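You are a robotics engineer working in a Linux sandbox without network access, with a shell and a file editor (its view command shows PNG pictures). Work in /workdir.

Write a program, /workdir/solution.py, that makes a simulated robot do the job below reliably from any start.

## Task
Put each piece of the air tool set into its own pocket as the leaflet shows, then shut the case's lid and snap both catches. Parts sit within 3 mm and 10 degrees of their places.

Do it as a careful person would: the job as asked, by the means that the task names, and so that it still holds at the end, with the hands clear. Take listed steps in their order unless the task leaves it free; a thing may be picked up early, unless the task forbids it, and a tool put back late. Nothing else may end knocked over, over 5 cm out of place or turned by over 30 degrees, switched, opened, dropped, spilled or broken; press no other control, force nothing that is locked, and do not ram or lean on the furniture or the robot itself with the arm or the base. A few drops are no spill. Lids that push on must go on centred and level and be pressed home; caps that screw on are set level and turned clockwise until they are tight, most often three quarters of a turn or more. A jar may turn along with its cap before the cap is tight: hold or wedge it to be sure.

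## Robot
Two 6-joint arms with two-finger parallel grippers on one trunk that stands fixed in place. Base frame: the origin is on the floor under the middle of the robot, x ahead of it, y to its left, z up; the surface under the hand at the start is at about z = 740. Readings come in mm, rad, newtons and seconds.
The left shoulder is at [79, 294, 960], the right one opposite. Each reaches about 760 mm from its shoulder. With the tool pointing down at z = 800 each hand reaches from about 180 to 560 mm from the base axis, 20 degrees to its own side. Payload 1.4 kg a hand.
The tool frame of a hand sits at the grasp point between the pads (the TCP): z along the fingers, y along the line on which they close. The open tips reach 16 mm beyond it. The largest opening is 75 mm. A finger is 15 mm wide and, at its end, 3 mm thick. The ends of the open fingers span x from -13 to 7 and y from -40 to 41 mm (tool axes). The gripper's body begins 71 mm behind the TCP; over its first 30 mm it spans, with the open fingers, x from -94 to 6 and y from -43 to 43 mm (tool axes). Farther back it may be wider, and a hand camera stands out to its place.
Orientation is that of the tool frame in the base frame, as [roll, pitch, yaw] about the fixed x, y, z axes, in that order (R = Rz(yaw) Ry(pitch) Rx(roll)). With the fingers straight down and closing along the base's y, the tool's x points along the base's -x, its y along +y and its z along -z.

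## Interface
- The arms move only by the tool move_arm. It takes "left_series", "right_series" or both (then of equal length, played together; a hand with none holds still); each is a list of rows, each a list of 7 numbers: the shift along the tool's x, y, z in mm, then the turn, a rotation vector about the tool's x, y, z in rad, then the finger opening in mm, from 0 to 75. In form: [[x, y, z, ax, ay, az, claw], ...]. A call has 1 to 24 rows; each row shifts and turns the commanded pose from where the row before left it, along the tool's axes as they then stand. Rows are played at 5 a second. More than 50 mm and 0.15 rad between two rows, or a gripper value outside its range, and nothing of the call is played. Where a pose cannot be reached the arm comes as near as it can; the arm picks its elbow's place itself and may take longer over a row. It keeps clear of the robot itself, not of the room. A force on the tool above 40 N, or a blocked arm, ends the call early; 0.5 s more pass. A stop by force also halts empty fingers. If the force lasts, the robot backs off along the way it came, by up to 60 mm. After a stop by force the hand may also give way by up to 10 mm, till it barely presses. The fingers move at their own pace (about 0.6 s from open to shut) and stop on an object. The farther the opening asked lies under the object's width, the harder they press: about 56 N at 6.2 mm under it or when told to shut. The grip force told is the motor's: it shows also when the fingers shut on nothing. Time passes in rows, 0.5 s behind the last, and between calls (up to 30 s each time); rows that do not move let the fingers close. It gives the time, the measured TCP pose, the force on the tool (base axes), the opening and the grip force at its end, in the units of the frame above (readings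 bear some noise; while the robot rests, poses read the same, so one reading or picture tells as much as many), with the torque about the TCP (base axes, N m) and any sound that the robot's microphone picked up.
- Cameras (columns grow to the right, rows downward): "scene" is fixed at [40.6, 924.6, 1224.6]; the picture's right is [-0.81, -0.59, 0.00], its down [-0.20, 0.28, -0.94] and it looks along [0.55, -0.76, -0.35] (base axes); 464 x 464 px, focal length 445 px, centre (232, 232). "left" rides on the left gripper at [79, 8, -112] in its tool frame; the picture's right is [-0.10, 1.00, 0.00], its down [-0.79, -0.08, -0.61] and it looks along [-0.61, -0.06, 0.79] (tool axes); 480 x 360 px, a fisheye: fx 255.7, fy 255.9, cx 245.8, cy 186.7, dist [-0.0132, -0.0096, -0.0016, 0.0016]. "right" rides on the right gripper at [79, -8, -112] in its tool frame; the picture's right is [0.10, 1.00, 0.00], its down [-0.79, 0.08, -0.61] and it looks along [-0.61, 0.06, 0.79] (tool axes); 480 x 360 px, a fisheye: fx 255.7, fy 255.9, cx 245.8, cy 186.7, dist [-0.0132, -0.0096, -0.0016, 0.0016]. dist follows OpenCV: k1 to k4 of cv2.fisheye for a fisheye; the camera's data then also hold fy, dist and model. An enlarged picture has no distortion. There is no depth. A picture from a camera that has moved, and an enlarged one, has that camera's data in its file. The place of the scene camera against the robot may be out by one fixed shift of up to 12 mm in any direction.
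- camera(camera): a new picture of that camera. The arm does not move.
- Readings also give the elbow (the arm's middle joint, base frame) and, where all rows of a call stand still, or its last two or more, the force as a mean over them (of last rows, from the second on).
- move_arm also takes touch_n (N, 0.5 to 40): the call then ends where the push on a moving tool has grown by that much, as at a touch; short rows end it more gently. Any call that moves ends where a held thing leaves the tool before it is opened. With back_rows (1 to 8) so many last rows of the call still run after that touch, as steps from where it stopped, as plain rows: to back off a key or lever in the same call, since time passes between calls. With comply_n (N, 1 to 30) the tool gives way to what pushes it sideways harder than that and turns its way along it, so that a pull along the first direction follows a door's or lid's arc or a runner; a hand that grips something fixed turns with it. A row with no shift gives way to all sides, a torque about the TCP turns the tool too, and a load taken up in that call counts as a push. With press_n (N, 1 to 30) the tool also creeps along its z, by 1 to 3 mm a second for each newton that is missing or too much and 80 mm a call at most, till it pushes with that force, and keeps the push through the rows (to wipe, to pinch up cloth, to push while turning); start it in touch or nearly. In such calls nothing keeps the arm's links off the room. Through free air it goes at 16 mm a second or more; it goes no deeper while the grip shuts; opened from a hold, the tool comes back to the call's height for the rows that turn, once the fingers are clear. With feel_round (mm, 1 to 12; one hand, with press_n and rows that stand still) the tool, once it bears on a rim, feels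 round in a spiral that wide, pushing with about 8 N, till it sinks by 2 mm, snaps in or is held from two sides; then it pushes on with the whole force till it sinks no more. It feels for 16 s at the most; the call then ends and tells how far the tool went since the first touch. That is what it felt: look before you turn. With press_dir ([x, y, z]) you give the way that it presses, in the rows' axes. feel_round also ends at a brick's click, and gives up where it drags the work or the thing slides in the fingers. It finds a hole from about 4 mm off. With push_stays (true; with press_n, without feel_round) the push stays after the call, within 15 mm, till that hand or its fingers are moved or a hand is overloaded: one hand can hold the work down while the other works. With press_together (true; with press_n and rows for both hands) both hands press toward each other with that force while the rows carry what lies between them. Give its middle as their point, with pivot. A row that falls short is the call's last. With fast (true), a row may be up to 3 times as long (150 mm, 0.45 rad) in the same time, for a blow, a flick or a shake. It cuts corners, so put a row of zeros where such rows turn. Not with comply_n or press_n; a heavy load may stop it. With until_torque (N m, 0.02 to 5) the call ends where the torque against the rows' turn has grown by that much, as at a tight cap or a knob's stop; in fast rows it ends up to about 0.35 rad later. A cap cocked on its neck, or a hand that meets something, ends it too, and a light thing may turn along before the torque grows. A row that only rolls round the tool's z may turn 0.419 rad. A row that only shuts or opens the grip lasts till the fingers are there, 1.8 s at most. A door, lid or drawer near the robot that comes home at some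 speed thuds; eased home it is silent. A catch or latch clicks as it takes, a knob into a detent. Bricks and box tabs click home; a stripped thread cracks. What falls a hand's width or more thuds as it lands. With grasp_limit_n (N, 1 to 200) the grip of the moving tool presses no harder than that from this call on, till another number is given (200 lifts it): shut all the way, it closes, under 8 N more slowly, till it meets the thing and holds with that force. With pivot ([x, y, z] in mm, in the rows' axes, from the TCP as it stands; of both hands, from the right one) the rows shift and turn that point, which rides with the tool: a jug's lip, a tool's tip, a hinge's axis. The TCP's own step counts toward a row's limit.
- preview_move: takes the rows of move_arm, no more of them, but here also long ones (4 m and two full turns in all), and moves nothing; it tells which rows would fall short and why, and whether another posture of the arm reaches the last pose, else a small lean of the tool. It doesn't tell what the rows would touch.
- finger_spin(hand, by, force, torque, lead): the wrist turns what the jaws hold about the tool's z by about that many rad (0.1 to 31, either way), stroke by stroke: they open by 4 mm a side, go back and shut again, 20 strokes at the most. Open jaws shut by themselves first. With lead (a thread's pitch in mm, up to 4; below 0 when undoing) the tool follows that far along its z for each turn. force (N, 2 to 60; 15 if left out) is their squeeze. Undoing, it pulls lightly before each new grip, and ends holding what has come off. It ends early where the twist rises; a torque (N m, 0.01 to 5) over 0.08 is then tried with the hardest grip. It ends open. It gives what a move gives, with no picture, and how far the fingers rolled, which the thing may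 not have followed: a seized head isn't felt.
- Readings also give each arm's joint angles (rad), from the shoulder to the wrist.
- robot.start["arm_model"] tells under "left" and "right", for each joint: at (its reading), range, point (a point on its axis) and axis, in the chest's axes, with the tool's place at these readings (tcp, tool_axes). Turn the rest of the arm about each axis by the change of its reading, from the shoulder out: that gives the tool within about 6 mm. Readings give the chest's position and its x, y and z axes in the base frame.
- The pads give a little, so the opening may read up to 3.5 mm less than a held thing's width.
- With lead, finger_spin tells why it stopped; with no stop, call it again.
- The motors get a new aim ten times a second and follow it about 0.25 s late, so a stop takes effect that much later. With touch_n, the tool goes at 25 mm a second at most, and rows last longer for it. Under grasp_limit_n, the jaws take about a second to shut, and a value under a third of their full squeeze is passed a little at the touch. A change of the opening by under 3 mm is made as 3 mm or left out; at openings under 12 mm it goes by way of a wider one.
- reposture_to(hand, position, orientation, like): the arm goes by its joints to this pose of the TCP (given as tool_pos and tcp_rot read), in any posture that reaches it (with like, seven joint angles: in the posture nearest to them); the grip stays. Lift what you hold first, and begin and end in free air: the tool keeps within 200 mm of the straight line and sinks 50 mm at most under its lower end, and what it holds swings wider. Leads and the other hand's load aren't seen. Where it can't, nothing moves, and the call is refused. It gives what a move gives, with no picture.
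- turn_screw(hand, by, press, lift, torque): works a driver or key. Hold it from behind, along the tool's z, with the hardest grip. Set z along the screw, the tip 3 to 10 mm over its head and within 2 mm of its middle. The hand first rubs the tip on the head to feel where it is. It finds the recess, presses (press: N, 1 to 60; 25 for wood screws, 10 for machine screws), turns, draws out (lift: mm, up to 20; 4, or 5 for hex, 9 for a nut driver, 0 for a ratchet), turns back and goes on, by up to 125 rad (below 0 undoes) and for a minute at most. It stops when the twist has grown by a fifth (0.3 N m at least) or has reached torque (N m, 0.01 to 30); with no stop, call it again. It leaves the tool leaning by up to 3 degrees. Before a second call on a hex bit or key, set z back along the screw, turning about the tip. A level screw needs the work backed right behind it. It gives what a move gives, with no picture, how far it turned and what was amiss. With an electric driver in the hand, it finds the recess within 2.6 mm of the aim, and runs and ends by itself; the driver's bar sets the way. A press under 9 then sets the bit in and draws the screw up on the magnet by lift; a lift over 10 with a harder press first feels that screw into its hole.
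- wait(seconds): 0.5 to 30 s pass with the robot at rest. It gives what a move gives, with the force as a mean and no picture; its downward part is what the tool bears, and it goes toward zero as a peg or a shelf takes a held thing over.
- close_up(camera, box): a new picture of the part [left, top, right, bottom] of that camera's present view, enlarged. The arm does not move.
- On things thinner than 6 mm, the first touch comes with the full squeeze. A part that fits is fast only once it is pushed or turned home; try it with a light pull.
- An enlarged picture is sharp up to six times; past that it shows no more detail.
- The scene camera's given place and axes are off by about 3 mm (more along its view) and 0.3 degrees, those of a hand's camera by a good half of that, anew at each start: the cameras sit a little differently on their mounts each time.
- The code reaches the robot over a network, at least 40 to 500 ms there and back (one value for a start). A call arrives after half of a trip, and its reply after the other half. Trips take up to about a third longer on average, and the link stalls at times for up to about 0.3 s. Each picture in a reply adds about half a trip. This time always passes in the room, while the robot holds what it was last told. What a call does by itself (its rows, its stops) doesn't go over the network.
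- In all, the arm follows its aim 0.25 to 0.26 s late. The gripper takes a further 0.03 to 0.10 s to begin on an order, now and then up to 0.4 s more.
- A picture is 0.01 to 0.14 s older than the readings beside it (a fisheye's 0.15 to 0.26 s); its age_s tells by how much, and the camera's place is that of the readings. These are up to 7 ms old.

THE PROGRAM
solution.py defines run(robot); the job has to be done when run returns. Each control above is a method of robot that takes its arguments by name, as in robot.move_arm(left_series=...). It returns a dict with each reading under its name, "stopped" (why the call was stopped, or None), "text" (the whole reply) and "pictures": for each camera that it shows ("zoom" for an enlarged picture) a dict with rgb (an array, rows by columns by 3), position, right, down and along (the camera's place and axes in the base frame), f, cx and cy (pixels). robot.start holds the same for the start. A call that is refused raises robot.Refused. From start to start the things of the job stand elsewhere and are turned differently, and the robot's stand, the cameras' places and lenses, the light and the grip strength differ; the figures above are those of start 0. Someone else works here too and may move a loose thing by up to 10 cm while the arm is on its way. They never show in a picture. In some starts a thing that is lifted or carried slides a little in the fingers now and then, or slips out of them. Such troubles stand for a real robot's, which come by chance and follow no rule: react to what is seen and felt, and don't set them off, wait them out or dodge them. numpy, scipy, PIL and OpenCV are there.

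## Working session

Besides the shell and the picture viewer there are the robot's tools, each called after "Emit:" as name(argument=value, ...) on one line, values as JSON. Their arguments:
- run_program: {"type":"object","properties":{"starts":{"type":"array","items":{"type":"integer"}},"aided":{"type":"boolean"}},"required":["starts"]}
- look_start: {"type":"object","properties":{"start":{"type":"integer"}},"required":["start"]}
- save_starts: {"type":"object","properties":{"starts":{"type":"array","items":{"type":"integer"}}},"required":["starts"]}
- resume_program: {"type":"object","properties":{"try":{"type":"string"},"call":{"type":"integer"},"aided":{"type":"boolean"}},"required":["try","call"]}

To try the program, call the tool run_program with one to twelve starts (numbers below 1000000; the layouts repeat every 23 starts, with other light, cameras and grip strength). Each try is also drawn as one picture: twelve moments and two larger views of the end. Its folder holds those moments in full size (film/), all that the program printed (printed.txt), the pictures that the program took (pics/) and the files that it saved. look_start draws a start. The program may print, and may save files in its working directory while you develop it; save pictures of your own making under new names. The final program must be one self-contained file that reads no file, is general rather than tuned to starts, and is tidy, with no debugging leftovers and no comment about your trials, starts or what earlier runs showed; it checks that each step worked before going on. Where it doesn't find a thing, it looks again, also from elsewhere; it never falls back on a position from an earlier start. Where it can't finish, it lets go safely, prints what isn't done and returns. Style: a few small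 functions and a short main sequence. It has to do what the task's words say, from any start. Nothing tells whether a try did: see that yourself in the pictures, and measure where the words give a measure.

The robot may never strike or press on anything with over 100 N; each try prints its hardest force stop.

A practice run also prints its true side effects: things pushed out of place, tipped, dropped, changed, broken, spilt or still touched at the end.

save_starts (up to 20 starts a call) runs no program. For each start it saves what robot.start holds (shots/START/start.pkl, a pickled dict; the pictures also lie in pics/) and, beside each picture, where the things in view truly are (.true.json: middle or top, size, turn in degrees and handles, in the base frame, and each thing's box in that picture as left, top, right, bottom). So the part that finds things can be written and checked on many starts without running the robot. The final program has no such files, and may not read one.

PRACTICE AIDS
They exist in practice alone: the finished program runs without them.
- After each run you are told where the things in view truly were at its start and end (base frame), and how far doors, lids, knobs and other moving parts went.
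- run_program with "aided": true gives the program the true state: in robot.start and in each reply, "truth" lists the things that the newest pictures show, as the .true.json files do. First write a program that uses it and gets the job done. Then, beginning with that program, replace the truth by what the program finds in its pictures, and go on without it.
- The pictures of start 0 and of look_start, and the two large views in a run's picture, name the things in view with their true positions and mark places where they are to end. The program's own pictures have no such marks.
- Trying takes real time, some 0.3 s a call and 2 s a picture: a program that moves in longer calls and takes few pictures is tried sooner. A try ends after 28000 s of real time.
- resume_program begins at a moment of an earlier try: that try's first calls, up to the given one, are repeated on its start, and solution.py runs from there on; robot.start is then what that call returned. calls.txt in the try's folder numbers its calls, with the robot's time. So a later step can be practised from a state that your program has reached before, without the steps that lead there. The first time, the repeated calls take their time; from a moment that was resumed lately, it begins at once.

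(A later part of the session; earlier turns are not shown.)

Emit:
run_program(starts=[115,116,118,119,121,123,126,128,129,131,134,137], aided=true)

```text
start 115: the program ran to its end; ended at 1046 s after 495 calls; force stops 0; side effects: none; picture: runs/066_start115/film.png
truly, at the start (base frame, mm): blow gun middle [572.0, 222.0, 751.0], turned -126.0 degrees; dial gauge middle [402.0, -404.0, 752.0], turned -106.0 degrees; thread tape roll middle [334.0, -261.0, 749.0], turned 44.0 degrees; tire chuck middle [381.0, 187.0, 749.0], turned -83.0 degrees; quick coupler middle [438.0, -475.0, 762.0], turned -139.0 degrees; hex reducer middle [502.0, -338.0, 755.0], turned -112.0 degrees; quick coupler middle [422.0, -235.0, 762.0], turned 79.0 degrees; hex reducer middle [388.0, -562.0, 755.0], turned -29.0 degrees; steel nipple middle [533.0, -224.0, 760.0], turned 174.0 degrees; steel nipple middle [477.0, -286.0, 760.0], turned 15.0 degrees; steel nipple middle [352.0, -470.0, 760.0], turned -169.0 degrees; tee connector middle [309.0, 181.0, 748.0], turned -68.0 degrees; elbow connector middle [483.0, 343.0, 748.0], turned 121.0 degrees; straight connector middle [313.0, 79.0, 748.0], turned 123.0 degrees; left case catch middle [346.0, 35.0, 757.0], turned to 60.0 degrees (shut 0.0, open 60.0); air tool case middle [451.0, -50.0, 752.0], turned -90.0 degrees
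truly, at the end (base frame, mm): blow gun middle [484.0, 14.0, 766.0], turned -90.0 degrees; dial gauge middle [489.0, -88.0, 766.0], turned -90.0 degrees; thread tape roll middle [501.0, -152.0, 767.0], turned 145.0 degrees; tire chuck middle [391.0, 22.0, 768.0], turned -90.0 degrees; quick coupler middle [395.0, -162.0, 770.0], turned -119.0 degrees; hex reducer middle [395.0, -122.0, 772.0], turned -90.0 degrees; quick coupler middle [442.0, -162.0, 770.0], turned 59.0 degrees; hex reducer middle [442.0, -122.0, 772.0], turned 30.0 degrees; steel nipple middle [429.0, -84.0, 774.0], turned -89.0 degrees; steel nipple middle [391.0, -83.0, 774.0], turned 27.0 degrees; steel nipple middle [411.0, -53.0, 774.0], turned -87.0 degrees; tee connector middle [472.0, -9.0, 767.0], turned -90.0 degrees; elbow connector middle [429.0, -14.0, 767.0], turned -90.0 degrees; straight connector middle [426.0, 48.0, 768.0], turned 90.0 degrees
truly, parts that move: left case catch turns from 0 (shut) to 60 (open) degrees: 60 at the start, -0 to 60 on the way, -0 at the end; right case catch turns from 0 (shut) to 60 (open) degrees: 60 at the start, -0 to 60 on the way, -0 at the end; clear case lid turns from 0 (shut) to 108 (open) degrees: 108 at the start, -0 to 108 on the way, -0 at the end
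PLAN {'rim': 'tire chuck', 'way': -1}
>> The case is packed, shut and snapped.
real 1140.24 cpu 171.03 calls 495 pics 213

start 116: the program ran to its end; ended at 1231 s after 523 calls; force stops 0; side effects: none; picture: runs/066_start116/film.png
truly, at the start (base frame, mm): blow gun middle [652.0, 335.0, 751.0], turned 128.0 degrees; dial gauge middle [663.0, -10.0, 752.0], turned -78.0 degrees; thread tape roll middle [521.0, -217.0, 749.0], turned -163.0 degrees; tire chuck middle [369.0, 268.0, 749.0], turned -107.0 degrees; quick coupler middle [625.0, -122.0, 762.0], turned 101.0 degrees; hex reducer middle [561.0, -404.0, 755.0], turned -12.0 degrees; quick coupler middle [622.0, -395.0, 762.0], turned -26.0 degrees; hex reducer middle [346.0, -238.0, 755.0], turned 37.0 degrees; steel nipple middle [605.0, -195.0, 760.0], turned -5.0 degrees; steel nipple middle [354.0, 47.0, 760.0], turned 75.0 degrees; steel nipple middle [373.0, -100.0, 760.0], turned -105.0 degrees; tee connector middle [652.0, 494.0, 748.0], turned -143.0 degrees; elbow connector middle [446.0, 402.0, 748.0], turned -1.0 degrees; straight connector middle [492.0, 334.0, 748.0], turned -88.0 degrees; left case catch middle [396.0, 135.0, 757.0], turned to 60.0 degrees (shut 0.0, open 60.0); air tool case middle [502.0, 50.0, 752.0], turned -90.0 degrees
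truly, at the end (base frame, mm): blow gun middle [524.0, 116.0, 766.0], turned -90.0 degrees; dial gauge middle [530.0, 15.0, 766.0], turned -91.0 degrees; thread tape roll middle [540.0, -49.0, 767.0], turned -141.0 degrees; tire chuck middle [434.0, 125.0, 768.0], turned -90.0 degrees; quick coupler middle [482.0, -60.0, 770.0], turned 82.0 degrees; hex reducer middle [483.0, -20.0, 772.0], turned 30.0 degrees; quick coupler middle [435.0, -60.0, 770.0], turned 15.0 degrees; hex reducer middle [436.0, -20.0, 772.0], turned 90.0 degrees; steel nipple middle [450.0, 50.0, 774.0], turned 30.0 degrees; steel nipple middle [431.0, 19.0, 774.0], turned 31.0 degrees; steel nipple middle [469.0, 19.0, 774.0], turned -90.0 degrees; tee connector middle [512.0, 94.0, 767.0], turned -90.0 degrees; elbow connector middle [468.0, 89.0, 767.0], turned -90.0 degrees; straight connector middle [464.0, 151.0, 768.0], turned -90.0 degrees
truly, parts that move: left case catch turns from 0 (shut) to 60 (open) degrees: 60 at the start, 0.1 to 60 on the way, 0.1 at the end; right case catch turns from 0 (shut) to 60 (open) degrees: 60 at the start, 0.1 to 60 on the way, 0.1 at the end; clear case lid turns from 0 (shut) to 108 (open) degrees: 108 at the start, -0 to 108 on the way, -0 at the end
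PLAN {'rim': 'tire chuck', 'way': -1}
>> The case is packed, shut and snapped.
real 1328.74 cpu 190.47 calls 523 pics 208

start 118: the program ran to its end; ended at 1350 s after 539 calls; force stops 0; side effects: none; picture: runs/066_start118/film.png
truly, at the start (base frame, mm): blow gun middle [587.0, 433.0, 751.0], turned 73.0 degrees; dial gauge middle [532.0, -502.0, 752.0], turned 69.0 degrees; thread tape roll middle [599.0, -269.0, 749.0], turned -98.0 degrees; tire chuck middle [404.0, 255.0, 749.0], turned -105.0 degrees; quick coupler middle [561.0, -339.0, 762.0], turned 75.0 degrees; hex reducer middle [295.0, -235.0, 755.0], turned 32.0 degrees; quick coupler middle [598.0, -196.0, 762.0], turned -28.0 degrees; hex reducer middle [515.0, -302.0, 755.0], turned 20.0 degrees; steel nipple middle [614.0, -84.0, 760.0], turned 102.0 degrees; steel nipple middle [307.0, -481.0, 760.0], turned -85.0 degrees; steel nipple middle [433.0, -281.0, 760.0], turned -90.0 degrees; tee connector middle [464.0, 368.0, 748.0], turned -61.0 degrees; elbow connector middle [343.0, 274.0, 748.0], turned -101.0 degrees; straight connector middle [314.0, 140.0, 748.0], turned -168.0 degrees; left case catch middle [346.0, 85.0, 757.0], turned to 60.0 degrees (shut 0.0, open 60.0); air tool case middle [452.0, 0.0, 752.0], turned -90.0 degrees
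truly, at the end (base frame, mm): blow gun middle [484.0, 63.0, 766.0], turned -90.0 degrees; dial gauge middle [489.0, -38.0, 766.0], turned -89.0 degrees; thread tape roll middle [500.0, -101.0, 767.0], turned -98.0 degrees; tire chuck middle [392.0, 77.0, 771.0], turned -90.0 degrees; quick coupler middle [395.0, -112.0, 770.0], turned 96.0 degrees; hex reducer middle [442.0, -72.0, 772.0], turned 30.0 degrees; quick coupler middle [443.0, -112.0, 770.0], turned -68.0 degrees; hex reducer middle [395.0, -73.0, 772.0], turned 90.0 degrees; steel nipple middle [412.0, -2.0, 774.0], turned 150.0 degrees; steel nipple middle [391.0, -34.0, 774.0], turned -30.0 degrees; steel nipple middle [430.0, -34.0, 774.0], turned -34.0 degrees; tee connector middle [473.0, 41.0, 767.0], turned -90.0 degrees; elbow connector middle [430.0, 36.0, 767.0], turned -90.0 degrees; straight connector middle [425.0, 99.0, 768.0], turned 90.0 degrees
truly, parts that move: left case catch turns from 0 (shut) to 60 (open) degrees: 60 at the start, -0 to 60 on the way, -0 at the end; right case catch turns from 0 (shut) to 60 (open) degrees: 60 at the start, -0 to 60 on the way, -0 at the end; clear case lid turns from 0 (shut) to 108 (open) degrees: 108 at the start, -0 to 108 on the way, -0 at the end
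PLAN {'rim': 'tire chuck', 'way': 1}
>> The case is packed, shut and snapped.
real 1359.95 cpu 208.94 calls 539 pics 237

start 119: the program ran to its end; ended at 1199 s after 508 calls; force stops 0; side effects: none; picture: runs/066_start119/film.png
truly, at the start (base frame, mm): blow gun middle [560.0, 228.0, 751.0], turned 49.0 degrees; dial gauge middle [601.0, -367.0, 752.0], turned 155.0 degrees; thread tape roll middle [470.0, -383.0, 749.0], turned 88.0 degrees; tire chuck middle [456.0, 168.0, 749.0], turned -94.0 degrees; quick coupler middle [482.0, -496.0, 762.0], turned 143.0 degrees; hex reducer middle [535.0, -239.0, 755.0], turned -163.0 degrees; quick coupler middle [509.0, -326.0, 762.0], turned 123.0 degrees; hex reducer middle [431.0, -521.0, 755.0], turned 118.0 degrees; steel nipple middle [767.0, -345.0, 760.0], turned 16.0 degrees; steel nipple middle [337.0, -252.0, 760.0], turned -84.0 degrees; steel nipple middle [663.0, -253.0, 760.0], turned 88.0 degrees; tee connector middle [352.0, 88.0, 748.0], turned -48.0 degrees; elbow connector middle [481.0, 391.0, 748.0], turned -119.0 degrees; straight connector middle [369.0, 204.0, 748.0], turned -78.0 degrees; left case catch middle [396.0, 35.0, 757.0], turned to 60.0 degrees (shut 0.0, open 60.0); air tool case middle [502.0, -50.0, 752.0], turned -90.0 degrees
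truly, at the end (base frame, mm): blow gun middle [535.0, 15.0, 766.0], turned -89.0 degrees; dial gauge middle [540.0, -89.0, 766.0], turned -91.0 degrees; thread tape roll middle [551.0, -151.0, 767.0], turned 107.0 degrees; tire chuck middle [443.0, 23.0, 768.0], turned -90.0 degrees; quick coupler middle [445.0, -162.0, 770.0], turned -157.0 degrees; hex reducer middle [494.0, -123.0, 772.0], turned -151.0 degrees; quick coupler middle [492.0, -162.0, 770.0], turned 123.0 degrees; hex reducer middle [445.0, -122.0, 772.0], turned 150.0 degrees; steel nipple middle [460.0, -52.0, 774.0], turned 30.0 degrees; steel nipple middle [480.0, -82.0, 774.0], turned -89.0 degrees; steel nipple middle [442.0, -83.0, 774.0], turned 90.0 degrees; tee connector middle [523.0, -8.0, 767.0], turned -90.0 degrees; elbow connector middle [480.0, -14.0, 767.0], turned -90.0 degrees; straight connector middle [477.0, 47.0, 768.0], turned -90.0 degrees
truly, parts that move: left case catch turns from 0 (shut) to 60 (open) degrees: 60 at the start, 0.1 to 60 on the way, 0.1 at the end; right case catch turns from 0 (shut) to 60 (open) degrees: 60 at the start, -0 to 60 on the way, -0 at the end; clear case lid turns from 0 (shut) to 108 (open) degrees: 108 at the start, -0 to 108 on the way, -0 at the end
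PLAN {'rim': 'tire chuck', 'way': -1}
>> The case is packed, shut and snapped.
real 1237.94 cpu 183.68 calls 508 pics 217

start 121: the program ran to its end; ended at 1533 s after 626 calls; force stops 0; side effects: none; picture: runs/066_start121/film.png
truly, at the start (base frame, mm): blow gun middle [536.0, 332.0, 751.0], turned -91.0 degrees; dial gauge middle [515.0, -217.0, 752.0], turned 17.0 degrees; thread tape roll middle [312.0, -278.0, 749.0], turned 111.0 degrees; tire chuck middle [305.0, 332.0, 749.0], turned -122.0 degrees; quick coupler middle [393.0, -267.0, 762.0], turned -136.0 degrees; hex reducer middle [612.0, -107.0, 755.0], turned -156.0 degrees; quick coupler middle [513.0, -296.0, 762.0], turned -78.0 degrees; hex reducer middle [574.0, -395.0, 755.0], turned -133.0 degrees; steel nipple middle [247.0, 104.0, 760.0], turned -113.0 degrees; steel nipple middle [451.0, -215.0, 760.0], turned 69.0 degrees; steel nipple middle [515.0, -120.0, 760.0], turned -40.0 degrees; tee connector middle [462.0, 446.0, 748.0], turned -54.0 degrees; elbow connector middle [490.0, 530.0, 748.0], turned -7.0 degrees; straight connector middle [433.0, 304.0, 748.0], turned 123.0 degrees; left case catch middle [296.0, 135.0, 757.0], turned to 60.0 degrees (shut 0.0, open 60.0); air tool case middle [402.0, 50.0, 752.0], turned -90.0 degrees
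truly, at the end (base frame, mm): blow gun middle [434.0, 113.0, 766.0], turned -90.0 degrees; dial gauge middle [439.0, 13.0, 766.0], turned -89.0 degrees; thread tape roll middle [449.0, -51.0, 767.0], turned -129.0 degrees; tire chuck middle [341.0, 124.0, 768.0], turned -90.0 degrees; quick coupler middle [345.0, -63.0, 770.0], turned -135.0 degrees; hex reducer middle [345.0, -21.0, 772.0], turned 30.0 degrees; quick coupler middle [392.0, -63.0, 770.0], turned -38.0 degrees; hex reducer middle [392.0, -22.0, 772.0], turned -90.0 degrees; steel nipple middle [379.0, 18.0, 774.0], turned -147.0 degrees; steel nipple middle [341.0, 17.0, 774.0], turned 30.0 degrees; steel nipple middle [361.0, 48.0, 774.0], turned -29.0 degrees; tee connector middle [422.0, 91.0, 767.0], turned -90.0 degrees; elbow connector middle [378.0, 87.0, 767.0], turned -91.0 degrees; straight connector middle [373.0, 148.0, 768.0], turned 90.0 degrees
truly, parts that move: left case catch turns from 0 (shut) to 60 (open) degrees: 60 at the start, -0 to 60 on the way, -0 at the end; right case catch turns from 0 (shut) to 60 (open) degrees: 60 at the start, -0 to 60 on the way, -0 at the end; clear case lid turns from 0 (shut) to 108 (open) degrees: 108 at the start, -0 to 108 on the way, -0 at the end
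PLAN {'rim': 'tire chuck', 'way': -1}
>> Setback: the fingers missed the hex reducer.
>> The case is packed, shut and snapped.
real 1467.88 cpu 246.82 calls 626 pics 269

start 123: the program ran to its end; ended at 1100 s after 528 calls; force stops 0; side effects: none; picture: runs/066_start123/film.png
truly, at the start (base frame, mm): blow gun middle [553.0, 285.0, 751.0], turned -152.0 degrees; dial gauge middle [602.0, -365.0, 752.0], turned 98.0 degrees; thread tape roll middle [408.0, -191.0, 749.0], turned -119.0 degrees; tire chuck middle [417.0, 337.0, 749.0], turned -137.0 degrees; quick coupler middle [320.0, -94.0, 762.0], turned 155.0 degrees; hex reducer middle [294.0, 104.0, 755.0], turned -74.0 degrees; quick coupler middle [379.0, -305.0, 762.0], turned 131.0 degrees; hex reducer middle [324.0, -266.0, 755.0], turned 36.0 degrees; steel nipple middle [677.0, -172.0, 760.0], turned 29.0 degrees; steel nipple middle [309.0, -378.0, 760.0], turned -53.0 degrees; steel nipple middle [525.0, -333.0, 760.0], turned 92.0 degrees; tee connector middle [415.0, 540.0, 748.0], turned 18.0 degrees; elbow connector middle [322.0, 234.0, 748.0], turned 53.0 degrees; straight connector middle [334.0, 446.0, 748.0], turned 26.0 degrees; left case catch middle [346.0, 135.0, 757.0], turned to 60.0 degrees (shut 0.0, open 60.0); air tool case middle [452.0, 50.0, 752.0], turned -90.0 degrees
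truly, at the end (base frame, mm): blow gun middle [484.0, 113.0, 766.0], turned -90.0 degrees; dial gauge middle [490.0, 11.0, 766.0], turned -91.0 degrees; thread tape roll middle [502.0, -51.0, 767.0], turned -137.0 degrees; tire chuck middle [392.0, 126.0, 771.0], turned -90.0 degrees; quick coupler middle [442.0, -63.0, 770.0], turned 155.0 degrees; hex reducer middle [396.0, -21.0, 772.0], turned -150.0 degrees; quick coupler middle [395.0, -62.0, 770.0], turned -169.0 degrees; hex reducer middle [443.0, -23.0, 772.0], turned 90.0 degrees; steel nipple middle [392.0, 16.0, 774.0], turned 91.0 degrees; steel nipple middle [412.0, 48.0, 774.0], turned 30.0 degrees; steel nipple middle [431.0, 17.0, 774.0], turned 151.0 degrees; tee connector middle [473.0, 91.0, 767.0], turned -90.0 degrees; elbow connector middle [428.0, 87.0, 767.0], turned -90.0 degrees; straight connector middle [425.0, 148.0, 768.0], turned -90.0 degrees
truly, parts that move: left case catch turns from 0 (shut) to 60 (open) degrees: 60 at the start, -0 to 60 on the way, -0 at the end; right case catch turns from 0 (shut) to 60 (open) degrees: 60 at the start, 0.1 to 60 on the way, 0.1 at the end; clear case lid turns from 0 (shut) to 108 (open) degrees: 108 at the start, -0 to 108 on the way, -0 at the end
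PLAN {'rim': 'tire chuck', 'way': 1}
>> Setback: the tire chuck slipped out of the jaws.
>> The case is packed, shut and snapped.
real 1186.19 cpu 184.72 calls 528 pics 244

start 126: the program ran to its end; ended at 1306 s after 588 calls; force stops 0; side effects: none; picture: runs/066_start126/film.png
truly, at the start (base frame, mm): blow gun middle [520.0, 327.0, 751.0], turned 168.0 degrees; dial gauge middle [377.0, -158.0, 752.0], turned 82.0 degrees; thread tape roll middle [632.0, 29.0, 749.0], turned -125.0 degrees; tire chuck middle [348.0, 350.0, 749.0], turned -64.0 degrees; quick coupler middle [315.0, -336.0, 762.0], turned 145.0 degrees; quick coupler middle [296.0, -40.0, 762.0], turned -141.0 degrees; hex reducer middle [599.0, -143.0, 755.0], turned 75.0 degrees; steel nipple middle [508.0, -276.0, 760.0], turned -36.0 degrees; steel nipple middle [400.0, -102.0, 760.0], turned -83.0 degrees; steel nipple middle [301.0, 4.0, 760.0], turned -86.0 degrees; tee connector middle [578.0, 561.0, 748.0], turned 114.0 degrees; elbow connector middle [296.0, 170.0, 748.0], turned 25.0 degrees; straight connector middle [501.0, 489.0, 748.0], turned 93.0 degrees; left case catch middle [346.0, 185.0, 757.0], turned to 60.0 degrees (shut 0.0, open 60.0); air tool case middle [452.0, 100.0, 752.0], turned -90.0 degrees; right case catch middle [346.0, 15.0, 757.0], turned to 60.0 degrees (shut 0.0, open 60.0)
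truly, at the end (base frame, mm): blow gun middle [483.0, 163.0, 766.0], turned -91.0 degrees; dial gauge middle [489.0, 61.0, 766.0], turned -92.0 degrees; thread tape roll middle [498.0, -2.0, 767.0], turned -147.0 degrees; tire chuck middle [391.0, 173.0, 768.0], turned -90.0 degrees; quick coupler middle [441.0, -13.0, 770.0], turned -156.0 degrees; hex reducer middle [394.0, 28.0, 772.0], turned -92.0 degrees; quick coupler middle [393.0, -12.0, 770.0], turned -142.0 degrees; hex reducer middle [441.0, 27.0, 772.0], turned 149.0 degrees; steel nipple middle [390.0, 68.0, 774.0], turned 30.0 degrees; steel nipple middle [428.0, 66.0, 774.0], turned -30.0 degrees; steel nipple middle [409.0, 98.0, 774.0], turned -30.0 degrees; tee connector middle [474.0, 141.0, 767.0], turned -91.0 degrees; elbow connector middle [429.0, 137.0, 767.0], turned -90.0 degrees; straight connector middle [425.0, 198.0, 768.0], turned 91.0 degrees; left case catch middle [359.0, 186.0, 764.0], turned to -0.0 degrees (shut 0.0, open 60.0)
truly, parts that move: left case catch turns from 0 (shut) to 60 (open) degrees: 60 at the start, -0 to 60 on the way, -0 at the end; right case catch turns from 0 (shut) to 60 (open) degrees: 60 at the start, 0.1 to 60 on the way, 0.1 at the end; clear case lid turns from 0 (shut) to 108 (open) degrees: 108 at the start, -0 to 108 on the way, -0 at the end
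PLAN {'rim': 'tire chuck', 'way': -1}
>> The case is packed, shut and snapped.
real 1402.51 cpu 230.20 calls 588 pics 238

start 128: the program ran to its end; ended at 1101 s after 537 calls; force stops 0; side effects: none; picture: runs/066_start128/film.png
truly, at the start (base frame, mm): blow gun middle [700.0, 273.0, 751.0], turned 144.0 degrees; dial gauge middle [469.0, -226.0, 752.0], turned -9.0 degrees; thread tape roll middle [623.0, -481.0, 749.0], turned 123.0 degrees; tire chuck middle [441.0, 254.0, 749.0], turned -129.0 degrees; quick coupler middle [448.0, -357.0, 762.0], turned -140.0 degrees; hex reducer middle [612.0, -201.0, 755.0], turned -118.0 degrees; quick coupler middle [553.0, -248.0, 762.0], turned 87.0 degrees; hex reducer middle [433.0, -460.0, 755.0], turned -176.0 degrees; steel nipple middle [578.0, -356.0, 760.0], turned -57.0 degrees; steel nipple middle [718.0, -228.0, 760.0], turned -136.0 degrees; steel nipple middle [701.0, -375.0, 760.0], turned -174.0 degrees; tee connector middle [574.0, 215.0, 748.0], turned 45.0 degrees; elbow connector middle [531.0, 306.0, 748.0], turned -85.0 degrees; straight connector middle [476.0, 365.0, 748.0], turned 33.0 degrees; left case catch middle [446.0, 85.0, 757.0], turned to 60.0 degrees (shut 0.0, open 60.0); right case catch middle [446.0, -85.0, 757.0], turned to 60.0 degrees (shut 0.0, open 60.0)
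truly, at the end (base frame, mm): blow gun middle [584.0, 63.0, 766.0], turned -90.0 degrees; dial gauge middle [589.0, -38.0, 766.0], turned -90.0 degrees; thread tape roll middle [600.0, -102.0, 767.0], turned 155.0 degrees; tire chuck middle [494.0, 72.0, 768.0], turned -90.0 degrees; quick coupler middle [542.0, -113.0, 770.0], turned -80.0 degrees; hex reducer middle [495.0, -72.0, 772.0], turned -150.0 degrees; quick coupler middle [495.0, -113.0, 770.0], turned 107.0 degrees; hex reducer middle [542.0, -72.0, 772.0], turned -150.0 degrees; steel nipple middle [492.0, -33.0, 774.0], turned 30.0 degrees; steel nipple middle [510.0, -3.0, 774.0], turned -90.0 degrees; steel nipple middle [530.0, -33.0, 774.0], turned -92.0 degrees; tee connector middle [573.0, 40.0, 767.0], turned -90.0 degrees; elbow connector middle [530.0, 35.0, 767.0], turned -90.0 degrees; straight connector middle [526.0, 97.0, 768.0], turned 90.0 degrees
truly, parts that move: left case catch turns from 0 (shut) to 60 (open) degrees: 60 at the start, 0.1 to 60 on the way, 0.1 at the end; right case catch turns from 0 (shut) to 60 (open) degrees: 60 at the start, 0.1 to 60 on the way, 0.1 at the end; clear case lid turns from 0 (shut) to 108 (open) degrees: 108 at the start, -0 to 108 on the way, -0 at the end
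PLAN {'rim': 'tire chuck', 'way': 1}
>> Setback: the blow gun slipped out of the jaws.
>> The case is packed, shut and snapped.
real 1299.41 cpu 213.87 calls 537 pics 226

start 129: the program ran to its end; ended at 1216 s after 558 calls; force stops 0; side effects: none; picture: runs/066_start129/film.png
truly, at the start (base frame, mm): blow gun middle [579.0, 314.0, 751.0], turned 63.0 degrees; dial gauge middle [639.0, -84.0, 752.0], turned -153.0 degrees; thread tape roll middle [412.0, -430.0, 749.0], turned -147.0 degrees; tire chuck middle [310.0, 354.0, 749.0], turned -95.0 degrees; quick coupler middle [477.0, -158.0, 762.0], turned -91.0 degrees; hex reducer middle [295.0, 128.0, 755.0], turned -114.0 degrees; quick coupler middle [649.0, -208.0, 762.0], turned -14.0 degrees; hex reducer middle [539.0, -292.0, 755.0], turned 32.0 degrees; steel nipple middle [787.0, -264.0, 760.0], turned 129.0 degrees; steel nipple middle [505.0, -355.0, 760.0], turned 37.0 degrees; steel nipple middle [338.0, -183.0, 760.0], turned 103.0 degrees; tee connector middle [435.0, 422.0, 748.0], turned 59.0 degrees; elbow connector middle [530.0, 457.0, 748.0], turned -12.0 degrees; straight connector middle [428.0, 256.0, 748.0], turned -38.0 degrees; left case catch middle [346.0, 135.0, 757.0], turned to 60.0 degrees (shut 0.0, open 60.0); air tool case middle [452.0, 50.0, 752.0], turned -90.0 degrees
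truly, at the end (base frame, mm): blow gun middle [484.0, 114.0, 766.0], turned -90.0 degrees; dial gauge middle [489.0, 11.0, 766.0], turned -91.0 degrees; thread tape roll middle [501.0, -51.0, 767.0], turned -127.0 degrees; tire chuck middle [393.0, 122.0, 768.0], turned -91.0 degrees; quick coupler middle [395.0, -63.0, 770.0], turned -71.0 degrees; hex reducer middle [442.0, -23.0, 772.0], turned -150.0 degrees; quick coupler middle [443.0, -61.0, 770.0], turned 7.0 degrees; hex reducer middle [395.0, -23.0, 772.0], turned 90.0 degrees; steel nipple middle [410.0, 48.0, 774.0], turned 150.0 degrees; steel nipple middle [391.0, 16.0, 774.0], turned 90.0 degrees; steel nipple middle [430.0, 17.0, 774.0], turned 151.0 degrees; tee connector middle [472.0, 90.0, 767.0], turned -92.0 degrees; elbow connector middle [428.0, 86.0, 767.0], turned -90.0 degrees; straight connector middle [424.0, 148.0, 768.0], turned -90.0 degrees
truly, parts that move: left case catch turns from 0 (shut) to 60 (open) degrees: 60 at the start, 0.1 to 60 on the way, 0.1 at the end; right case catch turns from 0 (shut) to 60 (open) degrees: 60 at the start, -0 to 60 on the way, -0 at the end; clear case lid turns from 0 (shut) to 108 (open) degrees: 108 at the start, -0 to 108 on the way, -0 at the end
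PLAN {'flip': True}
>> The case is packed, shut and snapped.
real 1325.02 cpu 203.64 calls 558 pics 224

start 131: the program ran to its end; ended at 2377 s after 926 calls; force stops 0; side effects: none; picture: runs/066_start131/film.png
truly, at the start (base frame, mm): blow gun middle [447.0, 197.0, 751.0], turned -3.0 degrees; dial gauge middle [460.0, -558.0, 752.0], turned 124.0 degrees; thread tape roll middle [312.0, -264.0, 749.0], turned -40.0 degrees; tire chuck middle [310.0, 255.0, 749.0], turned -83.0 degrees; quick coupler middle [368.0, -403.0, 762.0], turned 86.0 degrees; hex reducer middle [405.0, -248.0, 755.0], turned -69.0 degrees; quick coupler middle [254.0, -507.0, 762.0], turned 24.0 degrees; hex reducer middle [471.0, -296.0, 755.0], turned 158.0 degrees; steel nipple middle [260.0, -189.0, 760.0], turned 35.0 degrees; steel nipple middle [243.0, -343.0, 760.0], turned 51.0 degrees; steel nipple middle [460.0, -468.0, 760.0], turned -52.0 degrees; tee connector middle [634.0, 265.0, 748.0], turned 165.0 degrees; elbow connector middle [550.0, -98.0, 748.0], turned -101.0 degrees; straight connector middle [262.0, 161.0, 748.0], turned 177.0 degrees; left case catch middle [296.0, 35.0, 757.0], turned to 60.0 degrees (shut 0.0, open 60.0); right case catch middle [296.0, -135.0, 757.0], turned to 60.0 degrees (shut 0.0, open 60.0)
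truly, at the end (base frame, mm): blow gun middle [433.0, 13.0, 766.0], turned -90.0 degrees; dial gauge middle [438.0, -88.0, 766.0], turned -92.0 degrees; thread tape roll middle [450.0, -151.0, 767.0], turned 60.0 degrees; tire chuck middle [342.0, 23.0, 768.0], turned -90.0 degrees; quick coupler middle [390.0, -162.0, 770.0], turned 124.0 degrees; hex reducer middle [344.0, -122.0, 772.0], turned -30.0 degrees; quick coupler middle [344.0, -163.0, 770.0], turned 84.0 degrees; hex reducer middle [391.0, -122.0, 772.0], turned 150.0 degrees; steel nipple middle [340.0, -83.0, 774.0], turned 30.0 degrees; steel nipple middle [360.0, -53.0, 774.0], turned -150.0 degrees; steel nipple middle [378.0, -84.0, 774.0], turned 32.0 degrees; tee connector middle [422.0, -9.0, 767.0], turned -90.0 degrees; elbow connector middle [380.0, -14.0, 767.0], turned -90.0 degrees; straight connector middle [374.0, 47.0, 768.0], turned 89.0 degrees
truly, parts that move: left case catch turns from 0 (shut) to 60 (open) degrees: 60 at the start, -0 to 60 on the way, -0 at the end; right case catch turns from 0 (shut) to 60 (open) degrees: 60 at the start, 0.1 to 60 on the way, 0.1 at the end; clear case lid turns from 0 (shut) to 108 (open) degrees: 108 at the start, -0 to 108 on the way, -0 at the end
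PLAN {'rim': 'straight connector', 'way': -1}
>> Setback: the hex reducer slipped out of the jaws.
>> Setback: the fingers missed the hex reducer.
>> The case is packed, shut and snapped.
real 2348.80 cpu 792.38 calls 926 pics 400

start 134: the program ran to its end; ended at 1207 s after 588 calls; force stops 0; side effects: none; picture: runs/066_start134/film.png
truly, at the start (base frame, mm): blow gun middle [671.0, 312.0, 751.0], turned -102.0 degrees; dial gauge middle [727.0, -107.0, 752.0], turned -19.0 degrees; thread tape roll middle [599.0, -257.0, 749.0], turned 152.0 degrees; tire chuck middle [465.0, 335.0, 749.0], turned -99.0 degrees; quick coupler middle [428.0, -299.0, 762.0], turned 84.0 degrees; hex reducer middle [421.0, 12.0, 755.0], turned -112.0 degrees; quick coupler middle [492.0, -426.0, 762.0], turned 145.0 degrees; hex reducer middle [482.0, -290.0, 755.0], turned -138.0 degrees; steel nipple middle [419.0, -175.0, 760.0], turned -147.0 degrees; steel nipple middle [676.0, -189.0, 760.0], turned 16.0 degrees; steel nipple middle [580.0, -365.0, 760.0], turned -3.0 degrees; tee connector middle [442.0, 203.0, 748.0], turned -112.0 degrees; elbow connector middle [526.0, 299.0, 748.0], turned -150.0 degrees; straight connector middle [567.0, 374.0, 748.0], turned 86.0 degrees; right case catch middle [446.0, -85.0, 757.0], turned to 60.0 degrees (shut 0.0, open 60.0)
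truly, at the end (base frame, mm): blow gun middle [577.0, 65.0, 766.0], turned -90.0 degrees; dial gauge middle [583.0, -38.0, 766.0], turned -90.0 degrees; thread tape roll middle [594.0, -100.0, 767.0], turned 174.0 degrees; tire chuck middle [487.0, 71.0, 771.0], turned -90.0 degrees; quick coupler middle [489.0, -111.0, 770.0], turned 122.0 degrees; hex reducer middle [489.0, -71.0, 772.0], turned -90.0 degrees; quick coupler middle [535.0, -111.0, 770.0], turned -175.0 degrees; hex reducer middle [536.0, -71.0, 772.0], turned -151.0 degrees; steel nipple middle [523.0, -32.0, 774.0], turned -149.0 degrees; steel nipple middle [504.0, -1.0, 774.0], turned 92.0 degrees; steel nipple middle [485.0, -32.0, 774.0], turned 91.0 degrees; tee connector middle [566.0, 43.0, 767.0], turned -90.0 degrees; elbow connector middle [523.0, 38.0, 767.0], turned -90.0 degrees; straight connector middle [518.0, 98.0, 768.0], turned 90.0 degrees
truly, parts that move: right case catch turns from 0 (shut) to 60 (open) degrees: 60 at the start, -0 to 60 on the way, -0 at the end; left case catch turns from 0 (shut) to 60 (open) degrees: 60 at the start, 0.1 to 60 on the way, 0.1 at the end; clear case lid turns from 0 (shut) to 108 (open) degrees: 108 at the start, -0 to 108 on the way, -0 at the end
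PLAN {'rim': 'tire chuck', 'way': -1}
>> Setback: the hex reducer slipped out of the jaws.
>> The case is packed, shut and snapped.
real 1371.62 cpu 230.31 calls 588 pics 239

start 137: the program ran to its end; ended at 1411 s after 601 calls; force stops 0; side effects: none; picture: runs/066_start137/film.png
truly, at the start (base frame, mm): blow gun middle [663.0, 316.0, 751.0], turned 158.0 degrees; dial gauge middle [501.0, -312.0, 752.0], turned 102.0 degrees; thread tape roll middle [664.0, -25.0, 749.0], turned -159.0 degrees; tire chuck middle [523.0, 381.0, 749.0], turned -121.0 degrees; quick coupler middle [406.0, -106.0, 762.0], turned 148.0 degrees; hex reducer middle [332.0, -6.0, 755.0], turned -163.0 degrees; quick coupler middle [543.0, -226.0, 762.0], turned 49.0 degrees; hex reducer middle [368.0, -238.0, 755.0], turned -14.0 degrees; steel nipple middle [432.0, -227.0, 760.0], turned -26.0 degrees; steel nipple middle [598.0, -149.0, 760.0], turned 96.0 degrees; steel nipple middle [651.0, -228.0, 760.0], turned -100.0 degrees; tee connector middle [590.0, 603.0, 748.0], turned 69.0 degrees; elbow connector middle [448.0, 491.0, 748.0], turned 33.0 degrees; straight connector middle [622.0, 466.0, 748.0], turned 75.0 degrees; left case catch middle [396.0, 185.0, 757.0], turned to 60.0 degrees (shut 0.0, open 60.0); air tool case middle [502.0, 100.0, 752.0], turned -90.0 degrees
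truly, at the end (base frame, mm): blow gun middle [527.0, 166.0, 766.0], turned -90.0 degrees; dial gauge middle [531.0, 63.0, 766.0], turned -92.0 degrees; thread tape roll middle [542.0, -1.0, 767.0], turned -135.0 degrees; tire chuck middle [436.0, 175.0, 768.0], turned -90.0 degrees; quick coupler middle [485.0, -9.0, 770.0], turned 171.0 degrees; hex reducer middle [437.0, 31.0, 772.0], turned 150.0 degrees; quick coupler middle [437.0, -11.0, 770.0], turned 87.0 degrees; hex reducer middle [484.0, 30.0, 772.0], turned 30.0 degrees; steel nipple middle [471.0, 69.0, 774.0], turned 31.0 degrees; steel nipple middle [452.0, 100.0, 774.0], turned 149.0 degrees; steel nipple middle [433.0, 69.0, 774.0], turned -30.0 degrees; tee connector middle [516.0, 143.0, 767.0], turned -91.0 degrees; elbow connector middle [472.0, 138.0, 767.0], turned -90.0 degrees; straight connector middle [468.0, 201.0, 768.0], turned 90.0 degrees; left case catch middle [402.0, 187.0, 764.0], turned to 0.1 degrees (shut 0.0, open 60.0)
truly, parts that move: left case catch turns from 0 (shut) to 60 (open) degrees: 60 at the start, 0.1 to 60 on the way, 0.1 at the end; right case catch turns from 0 (shut) to 60 (open) degrees: 60 at the start, -0 to 60 on the way, -0 at the end; clear case lid turns from 0 (shut) to 108 (open) degrees: 108 at the start, -0 to 108 on the way, -0 at the end
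PLAN {'rim': 'tire chuck', 'way': -1}
>> Setback: an arm was stopped: stopped in row 16 (left hand): the held thing left the tool; the commanded pose is now the measured one.
>> The case is packed, shut and snapped.
real 1415.63 cpu 215.80 calls 601 pics 239
```

```bash
cd /workdir; ls; ls src; wc -l src/*; for s in 118 123 134; do echo == $s; grep -a "chuck\|FAULT" runs/066_start$s/notes.txt | cut -c1-260; done
```

```text
build.py
dev
n
notes.txt
pics
py
runs
shots
solution.py
src
start0
tmp
a_base.py
b_models.py
c_vision.py
d_arm.py
e_plan.py
f_find.py
g_grasp.py
h_handle.py
i_lid.py
j_main.py
    89 src/a_base.py
   279 src/b_models.py
   405 src/c_vision.py
   220 src/d_arm.py
   334 src/e_plan.py
   191 src/f_find.py
   147 src/g_grasp.py
   159 src/h_handle.py
   153 src/i_lid.py
   210 src/j_main.py
  2187 total
== 118
[0] PLAN {'rim': 'tire chuck', 'way': 1}
[123]   again pic 60 tire chuck (array([ 0.2, -1.5,  0. ]), 2)
[123] PICK tire chuck left [403.9 253.8 749.1] z0 0.10 yaw -105 pitch 0 tilt 0 w 12 t 311.50
[145] FAULT propped tire chuck [-0.9  0.7  0.4]
[154]   SEATED pic 73 tire chuck views 3 base 237 met 0.61 rise 1.66 d 1.37 mid [-61.5  72.7   3. ] TRUE [-60.  77.   6.] yaw 0 tilt 9 case 
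[466]   NOT SEATED pic 202 tire chuck views 3 base 236 met 0.63 rise 4.77 d 4.08 mid [-61.5  72.7   3. ] TRUE [-59.  77.   7.] yaw 0 tilt 9 case 
[504]   SEATED pic 232 tire chuck views 3 base 235 met 0.62 rise 1.76 d 1.51 mid [-61.5  72.7   3. ] TRUE [-59.  77.   7.] yaw 0 tilt 9 case 
[504] JUDGE pic 232 tire chuck [391.9  71.7 772. ] True  loose [] TRUE [392.0, 77.0, 771.0] 9
== 123
[0] PLAN {'rim': 'tire chuck', 'way': 1}
[126]   again pic 60 tire chuck (array([-1.4, -2.9,  0. ]), 0)
[126] PICK tire chuck left [417.5 332.1 749.1] z0 0.10 yaw 43 pitch 15 tilt 0 w 12 t 280.80
[144] FAULT propped tire chuck [0.2 0.4 2.6]
[153]   SEATED pic 71 tire chuck views 3 base 237 met 0.64 rise 0.91 d 3.32 mid [-61.6  72.7   3. ] TRUE [-58.  76.   6.] yaw 0 tilt 9 case 
[391]   NOT SEATED pic 164 tire chuck views 3 base 236 met 0.66 rise 0.94 d 3.63 mid [-61.6  72.7   3. ] TRUE [-58.  76.   6.] yaw 0 tilt 9 case 
[429]   NOT SEATED pic 194 tire chuck views 3 base 235 met 0.72 rise 3.16 d 3.94 mid [-61.5  72.7   3. ] TRUE [-58.  76.   6.] yaw 0 tilt 9 case 
[429] JUDGE pic 194 tire chuck [396.7 117.2 772. ] True [(1.41, 3), (1.4, 3), (1.39, 4)] loose [(array([398.2, 120.4, 769.9]), 3)] TRUE [394.0, 126.0, 770.0] 9
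[430] PICK tire chuck left [398.2 120.4 769.9] z0 20.95 yaw -90 pitch 0 tilt 3 w 12 t 888.50
[435] >> Setback: the tire chuck slipped out of the jaws.
[493]   SEATED pic 239 tire chuck views 3 base 235 met 0.53 rise 2.52 d 2.12 mid [-61.5  72.7   3. ] TRUE [-60.  76.   6.] yaw 0 tilt 9 case 
[493] JUDGE pic 239 tire chuck [397.1 118.3 772. ] True  loose [] TRUE [392.0, 126.0, 770.0] 9
== 134
[0] PLAN {'rim': 'tire chuck', 'way': -1}
[126]   again pic 62 tire chuck (array([ 1.1, -0.9,  0. ]), 0)
[126] PICK tire chuck left [465.6 334.4 749.1] z0 0.10 yaw -99 pitch -15 tilt 0 w 12 t 240.10
[156] FAULT propped tire chuck [-0.6 -0.1  1.9]
[165]   SEATED pic 79 tire chuck views 3 base 238 met 0.75 rise 0.93 d 2.59 mid [-61.6  72.7   3. ] TRUE [-59.  70.   6.] yaw -1 tilt 9 case
[514]   NOT SEATED pic 204 tire chuck views 3 base 236 met 0.91 rise 4.77 d 3.93 mid [-61.6  72.7   3. ] TRUE [-58.  70.   7.] yaw 0 tilt 9 case 
[552]   SEATED pic 234 tire chuck views 3 base 238 met 0.74 rise 2.72 d 2.97 mid [-61.5  72.7   3. ] TRUE [-58.  70.   7.] yaw 0 tilt 9 case 
[552] JUDGE pic 234 tire chuck [487.7  73.2 772. ] True  loose [] TRUE [487.0, 71.0, 771.0] 9
```

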